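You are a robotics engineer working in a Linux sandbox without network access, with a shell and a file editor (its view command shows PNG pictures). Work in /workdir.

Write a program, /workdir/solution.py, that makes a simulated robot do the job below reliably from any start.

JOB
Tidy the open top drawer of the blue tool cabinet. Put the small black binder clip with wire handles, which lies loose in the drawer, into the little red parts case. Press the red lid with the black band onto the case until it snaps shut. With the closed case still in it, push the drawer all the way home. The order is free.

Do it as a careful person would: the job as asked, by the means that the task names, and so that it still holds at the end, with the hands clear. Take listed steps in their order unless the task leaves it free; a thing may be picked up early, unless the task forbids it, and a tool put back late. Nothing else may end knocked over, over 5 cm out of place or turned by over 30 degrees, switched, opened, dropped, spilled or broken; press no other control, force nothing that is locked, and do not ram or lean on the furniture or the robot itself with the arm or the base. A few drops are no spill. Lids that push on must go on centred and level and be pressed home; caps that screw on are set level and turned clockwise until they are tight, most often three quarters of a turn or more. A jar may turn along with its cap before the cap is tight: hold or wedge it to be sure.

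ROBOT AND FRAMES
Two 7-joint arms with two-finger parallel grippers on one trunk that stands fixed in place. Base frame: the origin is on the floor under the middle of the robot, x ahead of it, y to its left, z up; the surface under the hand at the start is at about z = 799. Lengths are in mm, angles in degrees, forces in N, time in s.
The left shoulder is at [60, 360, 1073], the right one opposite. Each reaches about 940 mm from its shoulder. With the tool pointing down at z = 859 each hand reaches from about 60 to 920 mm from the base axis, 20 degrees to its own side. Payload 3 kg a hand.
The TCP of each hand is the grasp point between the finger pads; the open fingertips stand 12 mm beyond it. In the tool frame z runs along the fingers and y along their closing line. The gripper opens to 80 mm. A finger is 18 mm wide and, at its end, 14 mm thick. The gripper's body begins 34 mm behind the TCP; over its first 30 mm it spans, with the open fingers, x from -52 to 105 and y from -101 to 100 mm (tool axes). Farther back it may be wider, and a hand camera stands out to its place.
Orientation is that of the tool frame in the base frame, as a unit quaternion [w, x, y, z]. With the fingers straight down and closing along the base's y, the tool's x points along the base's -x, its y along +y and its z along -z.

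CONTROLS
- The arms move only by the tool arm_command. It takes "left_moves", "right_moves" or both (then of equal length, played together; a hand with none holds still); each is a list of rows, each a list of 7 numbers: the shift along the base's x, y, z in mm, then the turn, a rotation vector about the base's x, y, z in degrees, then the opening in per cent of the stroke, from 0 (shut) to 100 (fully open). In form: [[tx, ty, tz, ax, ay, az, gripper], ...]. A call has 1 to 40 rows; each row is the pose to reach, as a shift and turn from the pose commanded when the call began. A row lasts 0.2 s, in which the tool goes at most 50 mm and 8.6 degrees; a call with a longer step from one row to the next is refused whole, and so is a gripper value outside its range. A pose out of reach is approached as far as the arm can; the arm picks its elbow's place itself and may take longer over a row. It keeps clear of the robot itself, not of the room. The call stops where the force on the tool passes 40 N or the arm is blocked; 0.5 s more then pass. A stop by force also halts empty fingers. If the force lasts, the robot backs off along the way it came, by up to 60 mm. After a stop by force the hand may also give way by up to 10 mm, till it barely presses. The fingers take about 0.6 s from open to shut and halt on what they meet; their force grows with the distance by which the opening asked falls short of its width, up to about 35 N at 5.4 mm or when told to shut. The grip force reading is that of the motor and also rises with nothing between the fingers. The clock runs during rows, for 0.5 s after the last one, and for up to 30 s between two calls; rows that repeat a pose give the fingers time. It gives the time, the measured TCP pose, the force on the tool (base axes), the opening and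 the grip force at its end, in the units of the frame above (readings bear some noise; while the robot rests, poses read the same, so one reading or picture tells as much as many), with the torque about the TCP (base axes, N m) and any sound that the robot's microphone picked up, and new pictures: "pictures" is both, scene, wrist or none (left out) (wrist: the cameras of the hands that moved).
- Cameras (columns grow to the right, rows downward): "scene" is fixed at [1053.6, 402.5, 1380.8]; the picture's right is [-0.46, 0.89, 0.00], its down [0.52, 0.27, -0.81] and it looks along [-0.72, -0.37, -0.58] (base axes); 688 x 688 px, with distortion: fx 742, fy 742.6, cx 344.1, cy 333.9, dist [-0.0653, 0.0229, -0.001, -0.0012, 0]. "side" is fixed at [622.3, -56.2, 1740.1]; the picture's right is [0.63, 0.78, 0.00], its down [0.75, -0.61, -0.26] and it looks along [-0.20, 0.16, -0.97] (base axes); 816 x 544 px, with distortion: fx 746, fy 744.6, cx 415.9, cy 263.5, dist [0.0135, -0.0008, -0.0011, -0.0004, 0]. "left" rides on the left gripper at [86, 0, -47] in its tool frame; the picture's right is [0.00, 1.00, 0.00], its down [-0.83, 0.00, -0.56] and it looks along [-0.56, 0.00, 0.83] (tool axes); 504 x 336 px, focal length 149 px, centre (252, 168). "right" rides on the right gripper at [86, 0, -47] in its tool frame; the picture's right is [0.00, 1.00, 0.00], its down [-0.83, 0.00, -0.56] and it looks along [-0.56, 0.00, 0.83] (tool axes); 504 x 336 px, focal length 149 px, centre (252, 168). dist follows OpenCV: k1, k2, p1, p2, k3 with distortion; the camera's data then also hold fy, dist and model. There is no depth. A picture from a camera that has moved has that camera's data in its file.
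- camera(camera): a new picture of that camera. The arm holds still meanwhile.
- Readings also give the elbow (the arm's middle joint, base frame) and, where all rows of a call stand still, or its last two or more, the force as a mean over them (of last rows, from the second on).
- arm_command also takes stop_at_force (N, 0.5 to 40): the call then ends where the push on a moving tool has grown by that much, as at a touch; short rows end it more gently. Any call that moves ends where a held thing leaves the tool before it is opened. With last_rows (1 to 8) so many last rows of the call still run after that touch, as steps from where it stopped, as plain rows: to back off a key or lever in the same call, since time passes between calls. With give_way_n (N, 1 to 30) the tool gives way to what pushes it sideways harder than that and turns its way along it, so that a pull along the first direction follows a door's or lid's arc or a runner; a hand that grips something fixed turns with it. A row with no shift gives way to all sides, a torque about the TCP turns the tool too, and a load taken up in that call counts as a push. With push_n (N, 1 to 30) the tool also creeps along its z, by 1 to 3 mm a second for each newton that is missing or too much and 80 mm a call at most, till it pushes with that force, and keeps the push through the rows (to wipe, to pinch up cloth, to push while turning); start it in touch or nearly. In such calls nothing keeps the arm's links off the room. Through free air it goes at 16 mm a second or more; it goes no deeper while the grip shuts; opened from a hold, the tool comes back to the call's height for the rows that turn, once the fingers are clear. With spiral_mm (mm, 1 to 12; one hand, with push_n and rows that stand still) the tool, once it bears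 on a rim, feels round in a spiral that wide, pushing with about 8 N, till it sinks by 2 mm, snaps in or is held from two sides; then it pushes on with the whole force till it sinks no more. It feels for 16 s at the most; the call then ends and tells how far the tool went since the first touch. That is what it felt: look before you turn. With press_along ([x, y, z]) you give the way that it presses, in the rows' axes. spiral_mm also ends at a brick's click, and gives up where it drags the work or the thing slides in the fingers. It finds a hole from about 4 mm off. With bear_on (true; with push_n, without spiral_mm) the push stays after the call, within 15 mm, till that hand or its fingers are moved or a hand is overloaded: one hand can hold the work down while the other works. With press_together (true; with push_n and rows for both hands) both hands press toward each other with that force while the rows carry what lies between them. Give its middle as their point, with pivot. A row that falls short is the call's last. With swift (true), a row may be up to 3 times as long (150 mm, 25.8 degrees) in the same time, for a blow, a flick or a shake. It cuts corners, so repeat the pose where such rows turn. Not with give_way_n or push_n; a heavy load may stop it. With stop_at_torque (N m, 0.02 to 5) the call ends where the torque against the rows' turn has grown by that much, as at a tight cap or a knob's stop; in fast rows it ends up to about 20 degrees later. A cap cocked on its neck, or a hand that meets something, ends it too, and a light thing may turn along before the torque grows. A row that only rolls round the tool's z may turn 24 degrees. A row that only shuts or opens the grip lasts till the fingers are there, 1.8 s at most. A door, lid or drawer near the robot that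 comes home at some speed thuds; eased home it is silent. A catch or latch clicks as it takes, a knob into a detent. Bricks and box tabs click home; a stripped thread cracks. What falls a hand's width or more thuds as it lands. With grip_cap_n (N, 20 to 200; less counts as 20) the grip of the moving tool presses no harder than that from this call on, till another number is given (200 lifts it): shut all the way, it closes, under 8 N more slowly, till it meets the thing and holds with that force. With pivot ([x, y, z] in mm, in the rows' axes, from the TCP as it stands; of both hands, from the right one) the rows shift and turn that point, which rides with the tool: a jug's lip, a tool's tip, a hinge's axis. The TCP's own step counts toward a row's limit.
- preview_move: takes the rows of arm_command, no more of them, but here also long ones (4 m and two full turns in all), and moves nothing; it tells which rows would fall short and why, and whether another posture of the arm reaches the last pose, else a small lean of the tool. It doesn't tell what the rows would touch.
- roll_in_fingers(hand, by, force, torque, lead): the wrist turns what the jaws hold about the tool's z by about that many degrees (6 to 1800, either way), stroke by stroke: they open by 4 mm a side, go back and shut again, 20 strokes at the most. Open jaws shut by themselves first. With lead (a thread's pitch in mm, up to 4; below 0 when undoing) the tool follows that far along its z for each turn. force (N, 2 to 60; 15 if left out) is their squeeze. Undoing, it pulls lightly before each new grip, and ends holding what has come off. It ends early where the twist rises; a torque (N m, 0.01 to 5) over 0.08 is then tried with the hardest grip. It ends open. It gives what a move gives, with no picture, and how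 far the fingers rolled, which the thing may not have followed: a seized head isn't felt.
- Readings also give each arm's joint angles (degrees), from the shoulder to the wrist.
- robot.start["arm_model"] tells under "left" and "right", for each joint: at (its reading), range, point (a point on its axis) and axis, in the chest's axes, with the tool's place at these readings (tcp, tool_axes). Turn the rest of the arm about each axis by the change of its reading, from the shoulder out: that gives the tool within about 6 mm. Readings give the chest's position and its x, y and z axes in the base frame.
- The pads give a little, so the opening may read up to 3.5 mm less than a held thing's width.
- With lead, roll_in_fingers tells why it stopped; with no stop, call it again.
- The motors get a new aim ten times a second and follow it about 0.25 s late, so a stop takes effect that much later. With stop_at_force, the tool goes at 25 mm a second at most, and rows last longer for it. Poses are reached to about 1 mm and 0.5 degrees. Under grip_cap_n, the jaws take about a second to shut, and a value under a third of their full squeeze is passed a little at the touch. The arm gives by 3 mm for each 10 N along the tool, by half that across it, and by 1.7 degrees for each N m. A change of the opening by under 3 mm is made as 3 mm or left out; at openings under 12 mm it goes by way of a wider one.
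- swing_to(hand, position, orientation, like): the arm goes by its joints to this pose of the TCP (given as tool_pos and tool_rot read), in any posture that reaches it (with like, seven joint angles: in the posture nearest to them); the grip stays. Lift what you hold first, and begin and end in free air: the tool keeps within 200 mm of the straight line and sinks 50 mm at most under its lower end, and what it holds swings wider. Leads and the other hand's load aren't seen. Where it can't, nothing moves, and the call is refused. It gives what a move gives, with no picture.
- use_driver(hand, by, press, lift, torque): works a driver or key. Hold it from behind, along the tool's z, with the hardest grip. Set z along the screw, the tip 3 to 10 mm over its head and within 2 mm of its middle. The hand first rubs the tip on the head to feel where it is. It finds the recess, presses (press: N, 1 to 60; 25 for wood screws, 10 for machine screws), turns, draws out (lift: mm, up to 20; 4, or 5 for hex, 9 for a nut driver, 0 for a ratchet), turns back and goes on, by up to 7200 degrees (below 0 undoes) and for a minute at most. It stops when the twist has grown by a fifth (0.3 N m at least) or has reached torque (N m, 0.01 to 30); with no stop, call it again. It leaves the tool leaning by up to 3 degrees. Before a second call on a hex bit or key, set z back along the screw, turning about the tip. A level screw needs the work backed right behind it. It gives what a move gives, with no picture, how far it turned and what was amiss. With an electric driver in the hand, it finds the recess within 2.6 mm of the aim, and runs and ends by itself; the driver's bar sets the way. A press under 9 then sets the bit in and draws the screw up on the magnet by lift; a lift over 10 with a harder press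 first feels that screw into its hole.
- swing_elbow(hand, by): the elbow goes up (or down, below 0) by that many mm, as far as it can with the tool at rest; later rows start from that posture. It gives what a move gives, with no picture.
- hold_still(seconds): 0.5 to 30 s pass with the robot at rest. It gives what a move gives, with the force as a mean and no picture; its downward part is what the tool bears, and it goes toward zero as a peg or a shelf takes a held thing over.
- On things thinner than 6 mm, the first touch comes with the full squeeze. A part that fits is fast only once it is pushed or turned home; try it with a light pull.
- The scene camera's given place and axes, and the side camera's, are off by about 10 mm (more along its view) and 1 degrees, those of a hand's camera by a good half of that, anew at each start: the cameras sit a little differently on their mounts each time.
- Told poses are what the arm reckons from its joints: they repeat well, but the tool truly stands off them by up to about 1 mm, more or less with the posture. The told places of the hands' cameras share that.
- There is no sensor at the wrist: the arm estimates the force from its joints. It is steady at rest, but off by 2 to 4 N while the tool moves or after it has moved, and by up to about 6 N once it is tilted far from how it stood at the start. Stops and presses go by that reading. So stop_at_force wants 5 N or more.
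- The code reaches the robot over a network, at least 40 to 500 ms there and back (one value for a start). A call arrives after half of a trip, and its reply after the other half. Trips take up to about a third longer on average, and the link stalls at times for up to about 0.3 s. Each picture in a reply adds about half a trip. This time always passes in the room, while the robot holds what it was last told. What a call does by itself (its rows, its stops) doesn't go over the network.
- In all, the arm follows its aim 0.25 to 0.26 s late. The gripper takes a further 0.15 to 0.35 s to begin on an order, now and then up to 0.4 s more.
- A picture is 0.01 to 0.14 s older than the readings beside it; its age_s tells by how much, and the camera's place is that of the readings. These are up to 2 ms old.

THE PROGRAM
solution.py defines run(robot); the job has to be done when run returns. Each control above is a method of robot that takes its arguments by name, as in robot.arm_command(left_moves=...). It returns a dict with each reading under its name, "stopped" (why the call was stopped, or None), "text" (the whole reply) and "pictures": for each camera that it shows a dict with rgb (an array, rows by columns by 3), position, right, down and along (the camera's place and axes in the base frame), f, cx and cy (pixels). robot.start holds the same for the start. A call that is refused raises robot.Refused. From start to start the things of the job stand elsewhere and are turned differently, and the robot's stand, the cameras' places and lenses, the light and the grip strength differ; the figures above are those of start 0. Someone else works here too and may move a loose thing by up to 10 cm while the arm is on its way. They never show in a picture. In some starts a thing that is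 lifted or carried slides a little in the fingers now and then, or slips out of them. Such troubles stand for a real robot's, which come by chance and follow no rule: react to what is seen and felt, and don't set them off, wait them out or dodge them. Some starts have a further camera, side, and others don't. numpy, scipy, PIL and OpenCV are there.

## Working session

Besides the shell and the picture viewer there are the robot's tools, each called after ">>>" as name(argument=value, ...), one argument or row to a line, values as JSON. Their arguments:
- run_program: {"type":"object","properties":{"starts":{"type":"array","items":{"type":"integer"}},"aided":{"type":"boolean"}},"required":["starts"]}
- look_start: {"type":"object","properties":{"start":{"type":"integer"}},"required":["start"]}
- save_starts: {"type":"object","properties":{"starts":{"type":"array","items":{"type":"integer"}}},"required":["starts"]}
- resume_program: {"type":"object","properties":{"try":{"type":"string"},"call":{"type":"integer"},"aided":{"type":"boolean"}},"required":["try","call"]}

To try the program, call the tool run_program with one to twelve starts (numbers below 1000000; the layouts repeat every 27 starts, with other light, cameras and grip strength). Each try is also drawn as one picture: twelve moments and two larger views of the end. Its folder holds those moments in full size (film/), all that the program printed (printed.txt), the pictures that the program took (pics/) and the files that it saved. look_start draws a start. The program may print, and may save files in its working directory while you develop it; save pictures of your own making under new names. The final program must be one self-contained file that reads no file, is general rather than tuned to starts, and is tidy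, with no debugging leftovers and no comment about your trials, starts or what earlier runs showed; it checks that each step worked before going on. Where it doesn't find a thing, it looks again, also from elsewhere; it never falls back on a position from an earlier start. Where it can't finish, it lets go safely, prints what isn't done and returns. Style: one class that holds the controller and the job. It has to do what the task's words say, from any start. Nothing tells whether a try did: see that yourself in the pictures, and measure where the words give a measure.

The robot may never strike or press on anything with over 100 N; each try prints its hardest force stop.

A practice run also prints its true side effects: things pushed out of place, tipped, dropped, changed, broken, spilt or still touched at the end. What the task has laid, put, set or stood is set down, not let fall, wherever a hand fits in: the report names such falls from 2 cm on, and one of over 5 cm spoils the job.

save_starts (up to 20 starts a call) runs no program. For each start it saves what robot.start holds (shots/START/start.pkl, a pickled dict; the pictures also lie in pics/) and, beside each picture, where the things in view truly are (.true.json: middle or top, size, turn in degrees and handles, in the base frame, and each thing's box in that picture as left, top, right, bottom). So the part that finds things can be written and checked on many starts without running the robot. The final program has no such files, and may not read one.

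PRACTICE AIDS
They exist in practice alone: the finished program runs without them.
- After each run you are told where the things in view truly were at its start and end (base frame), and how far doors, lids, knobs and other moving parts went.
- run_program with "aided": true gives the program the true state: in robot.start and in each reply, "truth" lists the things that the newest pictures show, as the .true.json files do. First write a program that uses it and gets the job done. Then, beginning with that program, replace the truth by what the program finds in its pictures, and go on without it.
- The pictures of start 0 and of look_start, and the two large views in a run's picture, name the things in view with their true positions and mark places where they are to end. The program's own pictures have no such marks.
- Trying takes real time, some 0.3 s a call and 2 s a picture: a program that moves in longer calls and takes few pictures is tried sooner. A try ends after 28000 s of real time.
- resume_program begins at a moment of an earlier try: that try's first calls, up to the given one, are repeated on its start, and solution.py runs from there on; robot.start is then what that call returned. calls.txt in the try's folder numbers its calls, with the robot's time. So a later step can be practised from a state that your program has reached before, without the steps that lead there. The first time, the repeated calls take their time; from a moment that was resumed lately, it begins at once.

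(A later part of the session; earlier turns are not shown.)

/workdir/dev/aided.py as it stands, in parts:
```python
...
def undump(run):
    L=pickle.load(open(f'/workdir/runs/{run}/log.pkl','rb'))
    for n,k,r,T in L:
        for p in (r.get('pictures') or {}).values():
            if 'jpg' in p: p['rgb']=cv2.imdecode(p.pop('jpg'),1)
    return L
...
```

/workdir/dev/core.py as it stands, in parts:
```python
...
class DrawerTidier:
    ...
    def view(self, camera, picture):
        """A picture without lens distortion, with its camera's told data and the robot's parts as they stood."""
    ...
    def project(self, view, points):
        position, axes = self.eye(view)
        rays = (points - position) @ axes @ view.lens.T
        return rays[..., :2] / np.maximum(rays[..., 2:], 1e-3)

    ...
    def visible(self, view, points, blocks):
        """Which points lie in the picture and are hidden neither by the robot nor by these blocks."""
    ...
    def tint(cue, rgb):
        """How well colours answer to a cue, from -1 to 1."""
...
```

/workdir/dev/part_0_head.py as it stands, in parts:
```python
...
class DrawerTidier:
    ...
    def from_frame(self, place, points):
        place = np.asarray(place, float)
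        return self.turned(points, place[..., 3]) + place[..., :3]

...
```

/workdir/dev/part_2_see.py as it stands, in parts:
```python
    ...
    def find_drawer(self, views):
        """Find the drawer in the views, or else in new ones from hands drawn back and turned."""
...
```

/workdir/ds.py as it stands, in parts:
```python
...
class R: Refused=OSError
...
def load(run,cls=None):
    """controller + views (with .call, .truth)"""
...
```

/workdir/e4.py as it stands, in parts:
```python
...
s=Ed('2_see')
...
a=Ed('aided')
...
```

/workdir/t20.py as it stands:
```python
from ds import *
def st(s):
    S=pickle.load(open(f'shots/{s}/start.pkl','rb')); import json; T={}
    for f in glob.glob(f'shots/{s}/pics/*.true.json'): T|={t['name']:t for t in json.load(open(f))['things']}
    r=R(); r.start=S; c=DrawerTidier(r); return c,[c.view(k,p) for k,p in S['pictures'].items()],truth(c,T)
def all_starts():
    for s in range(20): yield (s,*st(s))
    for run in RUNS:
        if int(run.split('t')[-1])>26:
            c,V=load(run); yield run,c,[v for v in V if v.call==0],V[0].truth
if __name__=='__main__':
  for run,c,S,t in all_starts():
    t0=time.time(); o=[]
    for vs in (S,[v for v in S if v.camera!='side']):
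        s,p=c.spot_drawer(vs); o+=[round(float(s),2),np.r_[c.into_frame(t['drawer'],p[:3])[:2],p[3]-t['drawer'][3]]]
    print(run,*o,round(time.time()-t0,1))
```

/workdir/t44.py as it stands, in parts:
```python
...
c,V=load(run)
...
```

```bash
cd /workdir && cat ds.py t44.py; python3 - <<'E'
import sys; sys.path.insert(0,'/workdir')
from fake import *
L=undump('043_start26'); r=R(); r.start=L[0][2]; c=DrawerTidier(r)
views=[c.view(k,p) for k,p in r.start['pictures'].items()]
c.find_drawer(views); print(c.drawer,c.face)
ims=[]
for v in views:
    im=np.ascontiguousarray(np.clip(v.rgb,0,255).astype(np.uint8))
    for d,col in ((c.drawer,(255,0,255)),(np.array([298.,-50,0,0]),(0,255,0))):
        for pts in ([(-17,-315,930),(-17,315,930),(-2,315,930),(-2,-315,930)],[(311,-339,971),(311,339,971),(311,339,933),(311,-339,933)]):
            P=c.from_frame(d,np.array(pts,float)); P=np.vstack([np.linspace(a,b,30) for a,b in zip(P,np.roll(P,-1,0))])
            for q in c.project(v,P):
                if abs(q).max()<2000: cv2.circle(im,tuple(q.round().astype(int).tolist()),1,col,-1)
    ims.append(cv2.resize(im,None,fx=500/im.shape[0],fy=500/im.shape[0]))
W=max(ims[0].shape[1]+ims[1].shape[1],ims[2].shape[1]+ims[3].shape[1])
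rows=[np.hstack(p) for p in (ims[:2],ims[2:])]; rows=[np.pad(x,((0,0),(0,W-x.shape[1]),(0,0))) for x in rows]
cv2.imwrite('viz/a.png',np.vstack(rows)[...,::-1]); print([v.camera for v in views])
E
```

```text
"""dataset helpers"""
import sys,pickle,glob,time; sys.path.insert(0,'/workdir/dev')
from aided import *
from mont import *
RUNS=['010_start0','011_start1','013_start2','010_start3','014_start31','013_start5','014_start33','013_start7','013_start8','013_start9','011_start10','014_start38','014_start39','014_start40','014_start41','011_start15','014_start43','013_start17','014_start45','011_start19']
class R: Refused=OSError
def truth(c,T):
    d=T['top tool cabinet drawer']; yaw=np.degrees(np.arctan2(-d['axis'][1],-d['axis'][0])); yaw=round(yaw/15)*15.
    o={'drawer':np.r_[np.array([*d['centre'][:2],0])+c.turned((-103,0,0),yaw),yaw],'face':d['now']-18.5}
    for k,n in NAMES.items():
        if k in T: o[n]=np.array([*T[k]['centre'][:2],T[k]['foot_top_z'][0],T[k]['yaw']]); o[n+'T']=T[k]
    return o
def load(run,cls=None):
    """controller + views (with .call, .truth)"""
    L=undump(run); r=R(); r.start=L[0][2]; c=(cls or DrawerTidier)(r); V=[]
    for i,(n,k,x,T) in enumerate(L):
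        if 'left_tool_pos' in x: c.reading=x
        for cn,p in (x.get('pictures') or {}).items():
            v=c.view(cn,p); v.call=i; v.truth=truth(c,T) if T else None; v.reading=c.reading; V.append(v)
    c.reading=L[0][2]; c.L=L
    return c,V
def survey_views(run,V):
    import re
    n=[int(m) for m in re.findall(r'\[(\d+) t=\d+\] views',open((glob.glob(f'/workdir/runs/{run}/log.txt')+[f'/workdir/runs/{run}/printed.txt'])[0]).read())][-1]
    return [v for v in V if v.call<=n]
EDG=[(a,b) for a in range(8) for b in range(a+1,8) if bin(a^b).count('1')==1]
def draw_box(c,v,im,blk,col,s=1,blocks=None):
    o,A,lo,hi=blk; P=np.array(list(product(*zip(lo,hi))))@A.T+o
    for a,b in EDG:
        q=np.linspace(P[a],P[b],max(int(np.linalg.norm(P[a]-P[b])/4),3)); ok=c.visible(v,q,blocks or []); px=(c.project(v,q)+.5)*s-.5
        for p in px[ok]: cv2.circle(im,tuple((p*16).round().astype(int)),8,col,-1,cv2.LINE_AA,4)
def img(v,s=1,g=0.7):
    im=(255*(v.rgb/255)**g).astype(np.uint8); return cv2.resize(im,None,fx=s,fy=s,interpolation=cv2.INTER_CUBIC)
def crop(c,v,P,half=40,out=300,g=0.55):
    u=c.project(v,np.asarray(P,float)); s=out/(2*half/c.pixel_size(v,np.asarray(P,float))); M=np.array([[s,0,out/2-s*u[0]],[0,s,out/2-s*u[1]]])
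    im=cv2.warpAffine(v.rgb,M,(out,out),flags=cv2.INTER_CUBIC).clip(0,255)
    return (255*(im/255.)**g).astype(np.uint8),(lambda Q:c.project(v,Q)@M[:,:2].T+M[:,2])
def draw_clip(c,im,f,place,stance,col=(0,255,0)):
    for pts,d,_ in c.clip_lines(stance):
        for p in f(c.from_frame(place,pts)): cv2.circle(im,tuple((p*16).round().astype(int)),20,col,-1,cv2.LINE_AA,4)
from ds import *
run=sys.argv[1]; calls=list(map(int,sys.argv[2:]))
c,V=load(run)
ims=[img(v) for v in V if v.call in calls]
H=max(i.shape[0] for i in ims)
cv2.imwrite('viz/a.png',np.hstack([np.pad(i,((0,H-i.shape[0]),(0,0),(0,0))) for i in ims])[...,::-1])
print([(v.call,v.camera) for v in V if min(calls)-6<=v.call<=max(calls)+6])
[302.7   7.5   0.   -0.3] 312.7695311306369
['scene', 'right', 'left', 'side']
```

View /workdir/viz/a.png

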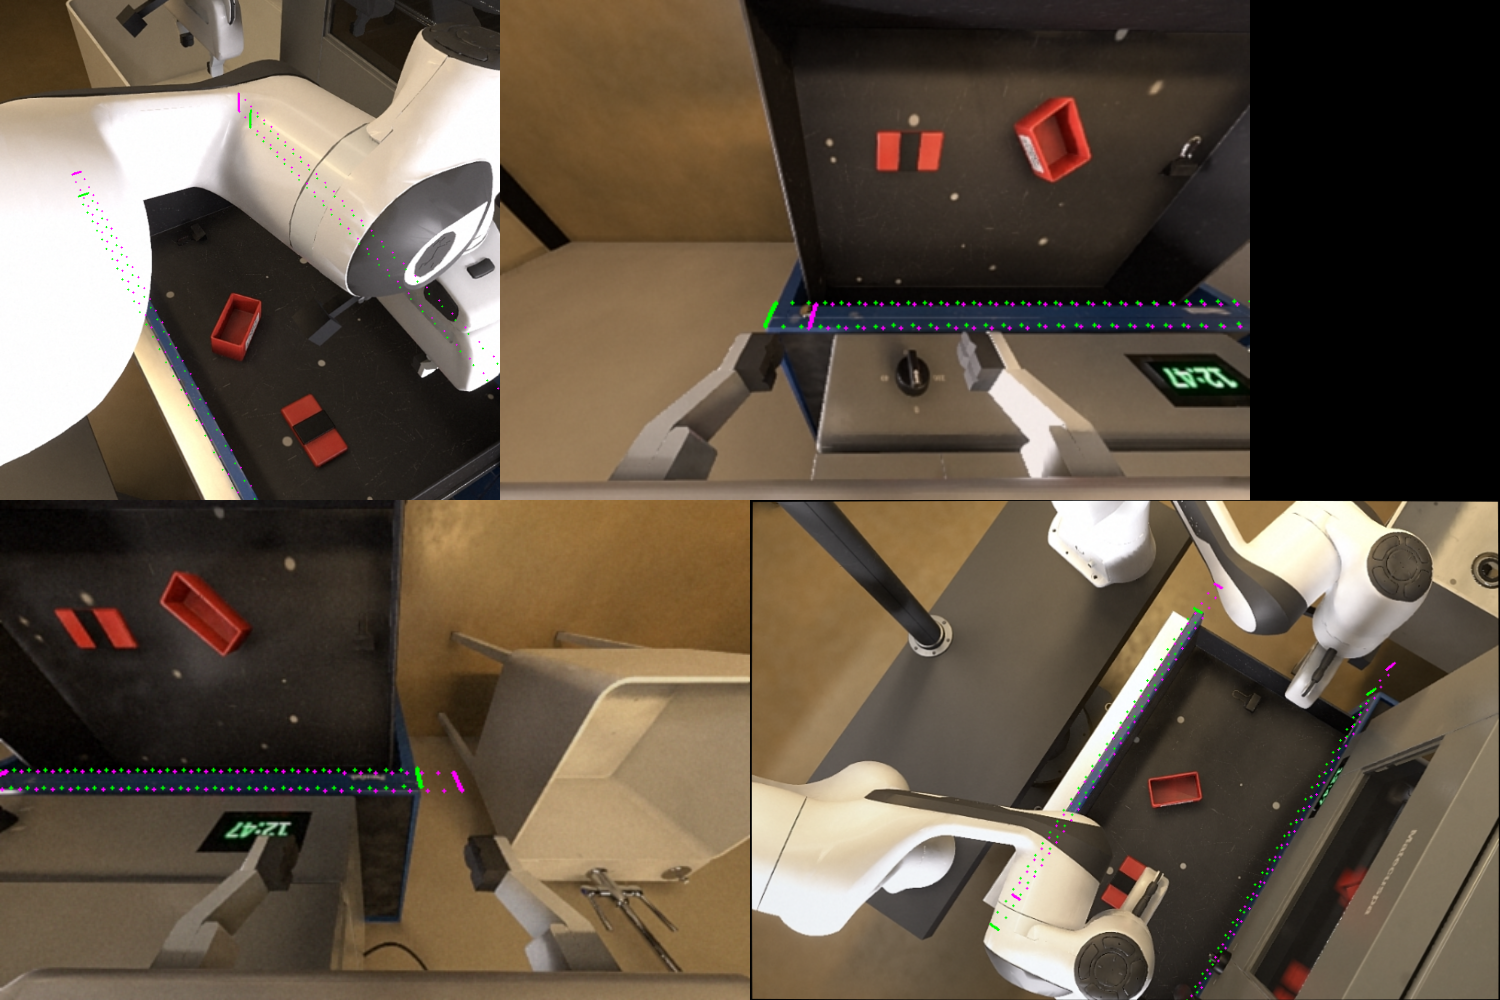

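```bash
cd /workdir && python3 - <<'E'
import sys; sys.path.insert(0,'/workdir')
from fake import *
L=undump('043_start26'); r=R(); r.start=L[0][2]
class D(DrawerTidier):
    def scan(s,views,template,frame,half,*a):
        o=super().scan(views,template,frame,half,*a); print('scan',half,'%.2f'%o[0],o[1]); s.tpl=template; return o
    def calibrate(s,v):
        o=super().calibrate(v); print('calib',len(o),{k:m.round(1).tolist() for k,m in s.mounts.items()}); return o
c=D(r); views=[c.view(k,p) for k,p in r.start['pictures'].items()]
c.find_drawer(views); print(c.drawer,c.face)
tpl=c.tpl
for y in range(-90,40,6):
    d=np.r_[c.drawer[0],y,0,c.drawer[3]]
    print(y,'%.2f'%DrawerTidier.scan(c,views,tpl,d,(0,0),3,[0])[0])
for v in views:
    for nm,p in (('rail',(311,0,952)),('rail+',(311,320,952)),('rail-',(311,-320,952)),('panel',(-11,0,930)),('panel+',(-11,300,930)),('handle',(-35,270,927))):
        P=c.from_frame(np.array([298.,-50,0,0]),np.array([p],float))
        if c.visible(v,P,[])[0]:
            u,w=c.project(v,P)[0].round().astype(int); rgb=v.rgb[w,u]; print(v.camera,nm,rgb.round(),'blue %.2f'%c.tint('blue',rgb))
E
```

```text
scan (400, 450) 0.37 [306. -56.   0.   0.]
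scan (24, 40) 0.40 [303.  -35.    0.   -1.5]
scan (119.1, 0) 0.69 [613.8 -43.1   0.   -1.5]
scan (3, 110) 1.66 [301.3  16.1   0.   -1.5]
calib 9 {'left': [-1.4, 0.5, -5.6, 0.1, -0.5, 0.2], 'right': [1.7, 0.8, 0.4, -0.4, 0.5, -0.1], 'scene': [1.7, -0.4, 0.6, 0.0, 0.3, 0.1], 'side': [0.6, 1.4, 5.3, -0.4, -0.1, -0.0]}
scan (400, 450) 0.38 [306. -48.   0.   0.]
scan (24, 40) 0.43 [309.  -54.    0.   -0.5]
scan (119.1, 0) 0.73 [613.9 -56.7   0.   -0.5]
scan (3, 110) 1.94 [309.6  12.    0.   -0.5]
[302.7   7.5   0.   -0.3] 312.7695311306369
-90 -0.90
-84 0.10
-78 0.42
-72 0.18
-66 0.55
-60 0.69
-54 1.04
-48 1.50
-42 1.09
-36 0.44
-30 0.52
-24 -0.25
-18 -0.42
-12 -1.57
-6 -1.20
0 0.28
6 1.88
12 1.71
18 0.94
24 1.10
30 0.73
36 0.88
right rail [29. 43. 66.] blue 1.00
right rail- [34. 45. 67.] blue 1.00
left rail [25. 38. 58.] blue 1.00
left rail+ [31. 39. 54.] blue 1.00
side rail [33. 29. 25.] blue -1.00
side rail+ [66. 62. 62.] blue -1.00
side panel [ 94.  99. 117.] blue -0.32
side handle [255. 255. 246.] blue -1.00
```

```bash
cd /workdir
df -h . | tail -1; du -sh shots runs shots/3; ls shots | wc -l
```

```text
/dev/vda        252G  4.8G   77G   6% /
106M	shots
3.2G	runs
20
```

>>> save_starts(
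  starts=[20,21,22,23,24,25,26,53,80,107,134,161,188,215,242,269,296,323,350,377],
)

```text
shots/20: start.pkl, pics/000_scene.true.json, pics/000_right.true.json, pics/000_left.true.json, pics/000_side.true.json
shots/21: start.pkl, pics/000_scene.true.json, pics/000_right.true.json, pics/000_left.true.json, pics/000_side.true.json
shots/22: start.pkl, pics/000_scene.true.json, pics/000_right.true.json, pics/000_left.true.json, pics/000_side.true.json
shots/23: start.pkl, pics/000_scene.true.json, pics/000_right.true.json, pics/000_left.true.json, pics/000_side.true.json
shots/24: start.pkl, pics/000_scene.true.json, pics/000_right.true.json, pics/000_left.true.json, pics/000_side.true.json
shots/25: start.pkl, pics/000_scene.true.json, pics/000_right.true.json, pics/000_left.true.json, pics/000_side.true.json
shots/26: start.pkl, pics/000_scene.true.json, pics/000_right.true.json, pics/000_left.true.json, pics/000_side.true.json
shots/53: start.pkl, pics/000_scene.true.json, pics/000_right.true.json, pics/000_left.true.json, pics/000_side.true.json
shots/80: start.pkl, pics/000_scene.true.json, pics/000_right.true.json, pics/000_left.true.json, pics/000_side.true.json
shots/107: start.pkl, pics/000_scene.true.json, pics/000_right.true.json, pics/000_left.true.json, pics/000_side.true.json
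shots/134: start.pkl, pics/000_scene.true.json, pics/000_right.true.json, pics/000_left.true.json, pics/000_side.true.json
shots/161: start.pkl, pics/000_scene.true.json, pics/000_right.true.json, pics/000_left.true.json, pics/000_side.true.json
shots/188: start.pkl, pics/000_scene.true.json, pics/000_right.true.json, pics/000_left.true.json, pics/000_side.true.json
shots/215: start.pkl, pics/000_scene.true.json, pics/000_right.true.json, pics/000_left.true.json, pics/000_side.true.json
shots/242: start.pkl, pics/000_scene.true.json, pics/000_right.true.json, pics/000_left.true.json, pics/000_side.true.json
shots/269: start.pkl, pics/000_scene.true.json, pics/000_right.true.json, pics/000_left.true.json, pics/000_side.true.json
shots/296: start.pkl, pics/000_scene.true.json, pics/000_right.true.json, pics/000_left.true.json, pics/000_side.true.json
shots/323: start.pkl, pics/000_scene.true.json, pics/000_right.true.json, pics/000_left.true.json, pics/000_side.true.json
shots/350: start.pkl, pics/000_scene.true.json, pics/000_right.true.json, pics/000_left.true.json, pics/000_side.true.json
shots/377: start.pkl, pics/000_scene.true.json, pics/000_right.true.json, pics/000_left.true.json, pics/000_side.true.json
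```

```bash
cd /workdir; python3 - <<'E'
import pickle,numpy as np,json,glob
for k in (26,53,80,107):
    S=pickle.load(open(f'shots/{k}/start.pkl','rb')); print(k,S['left_tool_pos'],S['right_tool_pos'],S['pictures']['scene']['position'],S['pictures'].get('side',{}).get('position'),S['pictures']['left']['rgb'].mean((0,1)).round())
print(json.load(open('runs/042_start26/pics/000_scene.json')))
print(len({d.split('start')[1] for d in glob.glob('runs/*start*') if glob.glob(d+'/pics/000_left.png')}))
E
```

```text
26 [488.1, 230.5, 1139.2] [454.8, -252.9, 1100.8] [ 184.5 -459.2 1550.7] [ 416.7 -150.6 2071.2] [92. 74. 54.]
53 [458.3, 159.4, 1122.3] [480.9, -229.1, 1192.4] [ 306.  -546.5 1515.6] [  75.9   63.9 1689.2] [117. 103.  85.]
80 [507.1, 193.2, 1158.2] [438.5, -207.2, 1148.7] [ 286.8 -563.7 1428.8] [ 279.5  -23.1 1709. ] [104.  95.  77.]
107 [466.7, 133.8, 1105.8] [445.3, -192.9, 1116.5] [ 237.  -592.7 1374.2] [ 369.9 -117.6 1706. ] [123. 108.  90.]
{'position': [184.5, -459.2, 1550.7], 'right': [0.875, -0.4842, 0.0], 'down': [-0.3544, -0.6405, -0.6812], 'along': [0.3298, 0.5961, -0.7321], 'f': 787.5, 'cx': 344.1, 'cy': 333.9, 'fy': 788.1, 'dist': [-0.0653, 0.0229, -0.001, -0.0012, 0], 'model': 'radial', 'age_s': 0.024}
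46
```

>>> save_starts(
  starts=[1080,1081,1082,1083,1084,1085,1086,1087,1088,1089,1090,1091,1092,1093,1094,1095,1096,1097,1098,1099],
)

```text
shots/1080: start.pkl, pics/000_scene.true.json, pics/000_right.true.json, pics/000_left.true.json, pics/000_side.true.json
shots/1081: start.pkl, pics/000_scene.true.json, pics/000_right.true.json, pics/000_left.true.json, pics/000_side.true.json
shots/1082: start.pkl, pics/000_scene.true.json, pics/000_right.true.json, pics/000_left.true.json, pics/000_side.true.json
shots/1083: start.pkl, pics/000_scene.true.json, pics/000_right.true.json, pics/000_left.true.json, pics/000_side.true.json
shots/1084: start.pkl, pics/000_scene.true.json, pics/000_right.true.json, pics/000_left.true.json, pics/000_side.true.json
shots/1085: start.pkl, pics/000_scene.true.json, pics/000_right.true.json, pics/000_left.true.json, pics/000_side.true.json
shots/1086: start.pkl, pics/000_scene.true.json, pics/000_right.true.json, pics/000_left.true.json, pics/000_side.true.json
shots/1087: start.pkl, pics/000_scene.true.json, pics/000_right.true.json, pics/000_left.true.json, pics/000_side.true.json
shots/1088: start.pkl, pics/000_scene.true.json, pics/000_right.true.json, pics/000_left.true.json, pics/000_side.true.json
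shots/1089: start.pkl, pics/000_scene.true.json, pics/000_right.true.json, pics/000_left.true.json, pics/000_side.true.json
shots/1090: start.pkl, pics/000_scene.true.json, pics/000_right.true.json, pics/000_left.true.json, pics/000_side.true.json
shots/1091: start.pkl, pics/000_scene.true.json, pics/000_right.true.json, pics/000_left.true.json, pics/000_side.true.json
shots/1092: start.pkl, pics/000_scene.true.json, pics/000_right.true.json, pics/000_left.true.json, pics/000_side.true.json
shots/1093: start.pkl, pics/000_scene.true.json, pics/000_right.true.json, pics/000_left.true.json, pics/000_side.true.json
shots/1094: start.pkl, pics/000_scene.true.json, pics/000_right.true.json, pics/000_left.true.json, pics/000_side.true.json
shots/1095: start.pkl, pics/000_scene.true.json, pics/000_right.true.json, pics/000_left.true.json, pics/000_side.true.json
shots/1096: start.pkl, pics/000_scene.true.json, pics/000_right.true.json, pics/000_left.true.json, pics/000_side.true.json
shots/1097: start.pkl, pics/000_scene.true.json, pics/000_right.true.json, pics/000_left.true.json, pics/000_side.true.json
shots/1098: start.pkl, pics/000_scene.true.json, pics/000_right.true.json, pics/000_left.true.json, pics/000_side.true.json
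shots/1099: start.pkl, pics/000_scene.true.json, pics/000_right.true.json, pics/000_left.true.json, pics/000_side.true.json
```

>>> save_starts(
  starts=[1100,1101,1102,1103,1104,1105,1106,1107,1108,1109,1110,1111,1112,1113,1114,1115,1116,1117,1118,1119],
)

```text
shots/1100: start.pkl, pics/000_scene.true.json, pics/000_right.true.json, pics/000_left.true.json, pics/000_side.true.json
shots/1101: start.pkl, pics/000_scene.true.json, pics/000_right.true.json, pics/000_left.true.json, pics/000_side.true.json
shots/1102: start.pkl, pics/000_scene.true.json, pics/000_right.true.json, pics/000_left.true.json, pics/000_side.true.json
shots/1103: start.pkl, pics/000_scene.true.json, pics/000_right.true.json, pics/000_left.true.json, pics/000_side.true.json
shots/1104: start.pkl, pics/000_scene.true.json, pics/000_right.true.json, pics/000_left.true.json, pics/000_side.true.json
shots/1105: start.pkl, pics/000_scene.true.json, pics/000_right.true.json, pics/000_left.true.json, pics/000_side.true.json
shots/1106: start.pkl, pics/000_scene.true.json, pics/000_right.true.json, pics/000_left.true.json, pics/000_side.true.json
shots/1107: start.pkl, pics/000_scene.true.json, pics/000_right.true.json, pics/000_left.true.json, pics/000_side.true.json
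shots/1108: start.pkl, pics/000_scene.true.json, pics/000_right.true.json, pics/000_left.true.json, pics/000_side.true.json
shots/1109: start.pkl, pics/000_scene.true.json, pics/000_right.true.json, pics/000_left.true.json, pics/000_side.true.json
shots/1110: start.pkl, pics/000_scene.true.json, pics/000_right.true.json, pics/000_left.true.json, pics/000_side.true.json
shots/1111: start.pkl, pics/000_scene.true.json, pics/000_right.true.json, pics/000_left.true.json, pics/000_side.true.json
shots/1112: start.pkl, pics/000_scene.true.json, pics/000_right.true.json, pics/000_left.true.json, pics/000_side.true.json
shots/1113: start.pkl, pics/000_scene.true.json, pics/000_right.true.json, pics/000_left.true.json, pics/000_side.true.json
shots/1114: start.pkl, pics/000_scene.true.json, pics/000_right.true.json, pics/000_left.true.json, pics/000_side.true.json
shots/1115: start.pkl, pics/000_scene.true.json, pics/000_right.true.json, pics/000_left.true.json, pics/000_side.true.json
shots/1116: start.pkl, pics/000_scene.true.json, pics/000_right.true.json, pics/000_left.true.json, pics/000_side.true.json
shots/1117: start.pkl, pics/000_scene.true.json, pics/000_right.true.json, pics/000_left.true.json, pics/000_side.true.json
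shots/1118: start.pkl, pics/000_scene.true.json, pics/000_right.true.json, pics/000_left.true.json, pics/000_side.true.json
shots/1119: start.pkl, pics/000_scene.true.json, pics/000_right.true.json, pics/000_left.true.json, pics/000_side.true.json
```

>>> save_starts(
  starts=[1120,1121,1122,1123,1124,1125,1126,1127,1128,1129,1130,1131,1132,1133,1134,1135,1136,1137,1138,1139],
)

```text
shots/1120: start.pkl, pics/000_scene.true.json, pics/000_right.true.json, pics/000_left.true.json, pics/000_side.true.json
shots/1121: start.pkl, pics/000_scene.true.json, pics/000_right.true.json, pics/000_left.true.json, pics/000_side.true.json
shots/1122: start.pkl, pics/000_scene.true.json, pics/000_right.true.json, pics/000_left.true.json, pics/000_side.true.json
shots/1123: start.pkl, pics/000_scene.true.json, pics/000_right.true.json, pics/000_left.true.json, pics/000_side.true.json
shots/1124: start.pkl, pics/000_scene.true.json, pics/000_right.true.json, pics/000_left.true.json, pics/000_side.true.json
shots/1125: start.pkl, pics/000_scene.true.json, pics/000_right.true.json, pics/000_left.true.json, pics/000_side.true.json
shots/1126: start.pkl, pics/000_scene.true.json, pics/000_right.true.json, pics/000_left.true.json, pics/000_side.true.json
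shots/1127: start.pkl, pics/000_scene.true.json, pics/000_right.true.json, pics/000_left.true.json, pics/000_side.true.json
shots/1128: start.pkl, pics/000_scene.true.json, pics/000_right.true.json, pics/000_left.true.json, pics/000_side.true.json
shots/1129: start.pkl, pics/000_scene.true.json, pics/000_right.true.json, pics/000_left.true.json, pics/000_side.true.json
shots/1130: start.pkl, pics/000_scene.true.json, pics/000_right.true.json, pics/000_left.true.json, pics/000_side.true.json
shots/1131: start.pkl, pics/000_scene.true.json, pics/000_right.true.json, pics/000_left.true.json, pics/000_side.true.json
shots/1132: start.pkl, pics/000_scene.true.json, pics/000_right.true.json, pics/000_left.true.json, pics/000_side.true.json
shots/1133: start.pkl, pics/000_scene.true.json, pics/000_right.true.json, pics/000_left.true.json, pics/000_side.true.json
shots/1134: start.pkl, pics/000_scene.true.json, pics/000_right.true.json, pics/000_left.true.json, pics/000_side.true.json
shots/1135: start.pkl, pics/000_scene.true.json, pics/000_right.true.json, pics/000_left.true.json, pics/000_side.true.json
shots/1136: start.pkl, pics/000_scene.true.json, pics/000_right.true.json, pics/000_left.true.json, pics/000_side.true.json
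shots/1137: start.pkl, pics/000_scene.true.json, pics/000_right.true.json, pics/000_left.true.json, pics/000_side.true.json
shots/1138: start.pkl, pics/000_scene.true.json, pics/000_right.true.json, pics/000_left.true.json, pics/000_side.true.json
shots/1139: start.pkl, pics/000_scene.true.json, pics/000_right.true.json, pics/000_left.true.json, pics/000_side.true.json
```

>>> save_starts(
  starts=[1140,1141,1142,1143,1144,1145,1146,1147,1148,1149,1150,1151,1152,1153,1154,1155,1156,1157,1158,1159],
)

```text
shots/1140: start.pkl, pics/000_scene.true.json, pics/000_right.true.json, pics/000_left.true.json, pics/000_side.true.json
shots/1141: start.pkl, pics/000_scene.true.json, pics/000_right.true.json, pics/000_left.true.json, pics/000_side.true.json
shots/1142: start.pkl, pics/000_scene.true.json, pics/000_right.true.json, pics/000_left.true.json, pics/000_side.true.json
shots/1143: start.pkl, pics/000_scene.true.json, pics/000_right.true.json, pics/000_left.true.json, pics/000_side.true.json
shots/1144: start.pkl, pics/000_scene.true.json, pics/000_right.true.json, pics/000_left.true.json, pics/000_side.true.json
shots/1145: start.pkl, pics/000_scene.true.json, pics/000_right.true.json, pics/000_left.true.json, pics/000_side.true.json
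shots/1146: start.pkl, pics/000_scene.true.json, pics/000_right.true.json, pics/000_left.true.json, pics/000_side.true.json
shots/1147: start.pkl, pics/000_scene.true.json, pics/000_right.true.json, pics/000_left.true.json, pics/000_side.true.json
shots/1148: start.pkl, pics/000_scene.true.json, pics/000_right.true.json, pics/000_left.true.json, pics/000_side.true.json
shots/1149: start.pkl, pics/000_scene.true.json, pics/000_right.true.json, pics/000_left.true.json, pics/000_side.true.json
shots/1150: start.pkl, pics/000_scene.true.json, pics/000_right.true.json, pics/000_left.true.json, pics/000_side.true.json
shots/1151: start.pkl, pics/000_scene.true.json, pics/000_right.true.json, pics/000_left.true.json, pics/000_side.true.json
shots/1152: start.pkl, pics/000_scene.true.json, pics/000_right.true.json, pics/000_left.true.json, pics/000_side.true.json
shots/1153: start.pkl, pics/000_scene.true.json, pics/000_right.true.json, pics/000_left.true.json, pics/000_side.true.json
shots/1154: start.pkl, pics/000_scene.true.json, pics/000_right.true.json, pics/000_left.true.json, pics/000_side.true.json
shots/1155: start.pkl, pics/000_scene.true.json, pics/000_right.true.json, pics/000_left.true.json, pics/000_side.true.json
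shots/1156: start.pkl, pics/000_scene.true.json, pics/000_right.true.json, pics/000_left.true.json, pics/000_side.true.json
shots/1157: start.pkl, pics/000_scene.true.json, pics/000_right.true.json, pics/000_left.true.json, pics/000_side.true.json
shots/1158: start.pkl, pics/000_scene.true.json, pics/000_right.true.json, pics/000_left.true.json, pics/000_side.true.json
shots/1159: start.pkl, pics/000_scene.true.json, pics/000_right.true.json, pics/000_left.true.json, pics/000_side.true.json
```

```bash
cd /workdir; ls; wc -l dev/part_*.py; md5sum solution.py dev/core.py final_042.py
```

```text
build.py
dev
dev_bak1
dev_bak2
dev_bak3
dev_bak4
drop_stub.py
ds.py
e1.py
e2.py
e3.py
e4.py
ed.py
fake.py
final_042.py
grain.pkl
he3.npy
mont.py
mounts.pkl
moves.pkl
noside_stub.py
o1.txt
o2.txt
o36.txt
o57.pkl
o60a.txt
o64a.txt
o64b.txt
pics
res.sh
runs
shots
show.sh
solution.py
start0
stub.py
summ.py
t1.py
t10.py
t11.py
t12.py
t13.py
t14.py
t2.py
t20.py
t21.py
t22.py
t23.py
t24.py
t25.py
t26.py
t27.py
t28.py
t29.py
t3.py
t30.py
t31.py
t32.py
t33.py
t34.py
t35.py
t36.py
t37.py
t38.py
t39.py
t4.py
t40.py
t41.py
t42.py
t43.py
t44.py
t45.py
t46.py
t47.py
t48.py
t49.py
t5.py
t50.py
t51.py
t52.py
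t53.py
t54.py
t55.py
t56.py
t57.py
t58.py
t59.py
t6.py
t60.py
t61.py
t62.py
t63.py
t64.py
t65.py
t66.py
t7.py
t8.py
t9.py
viz
   194 dev/part_0_head.py
   294 dev/part_1_robot.py
   358 dev/part_2_pictures.py
   257 dev/part_2_see.py
   708 dev/part_3_job.py
  1811 total
7ab4e36bbf54103fa41722561d20d86a  solution.py
7ab4e36bbf54103fa41722561d20d86a  dev/core.py
7ab4e36bbf54103fa41722561d20d86a  final_042.py
```

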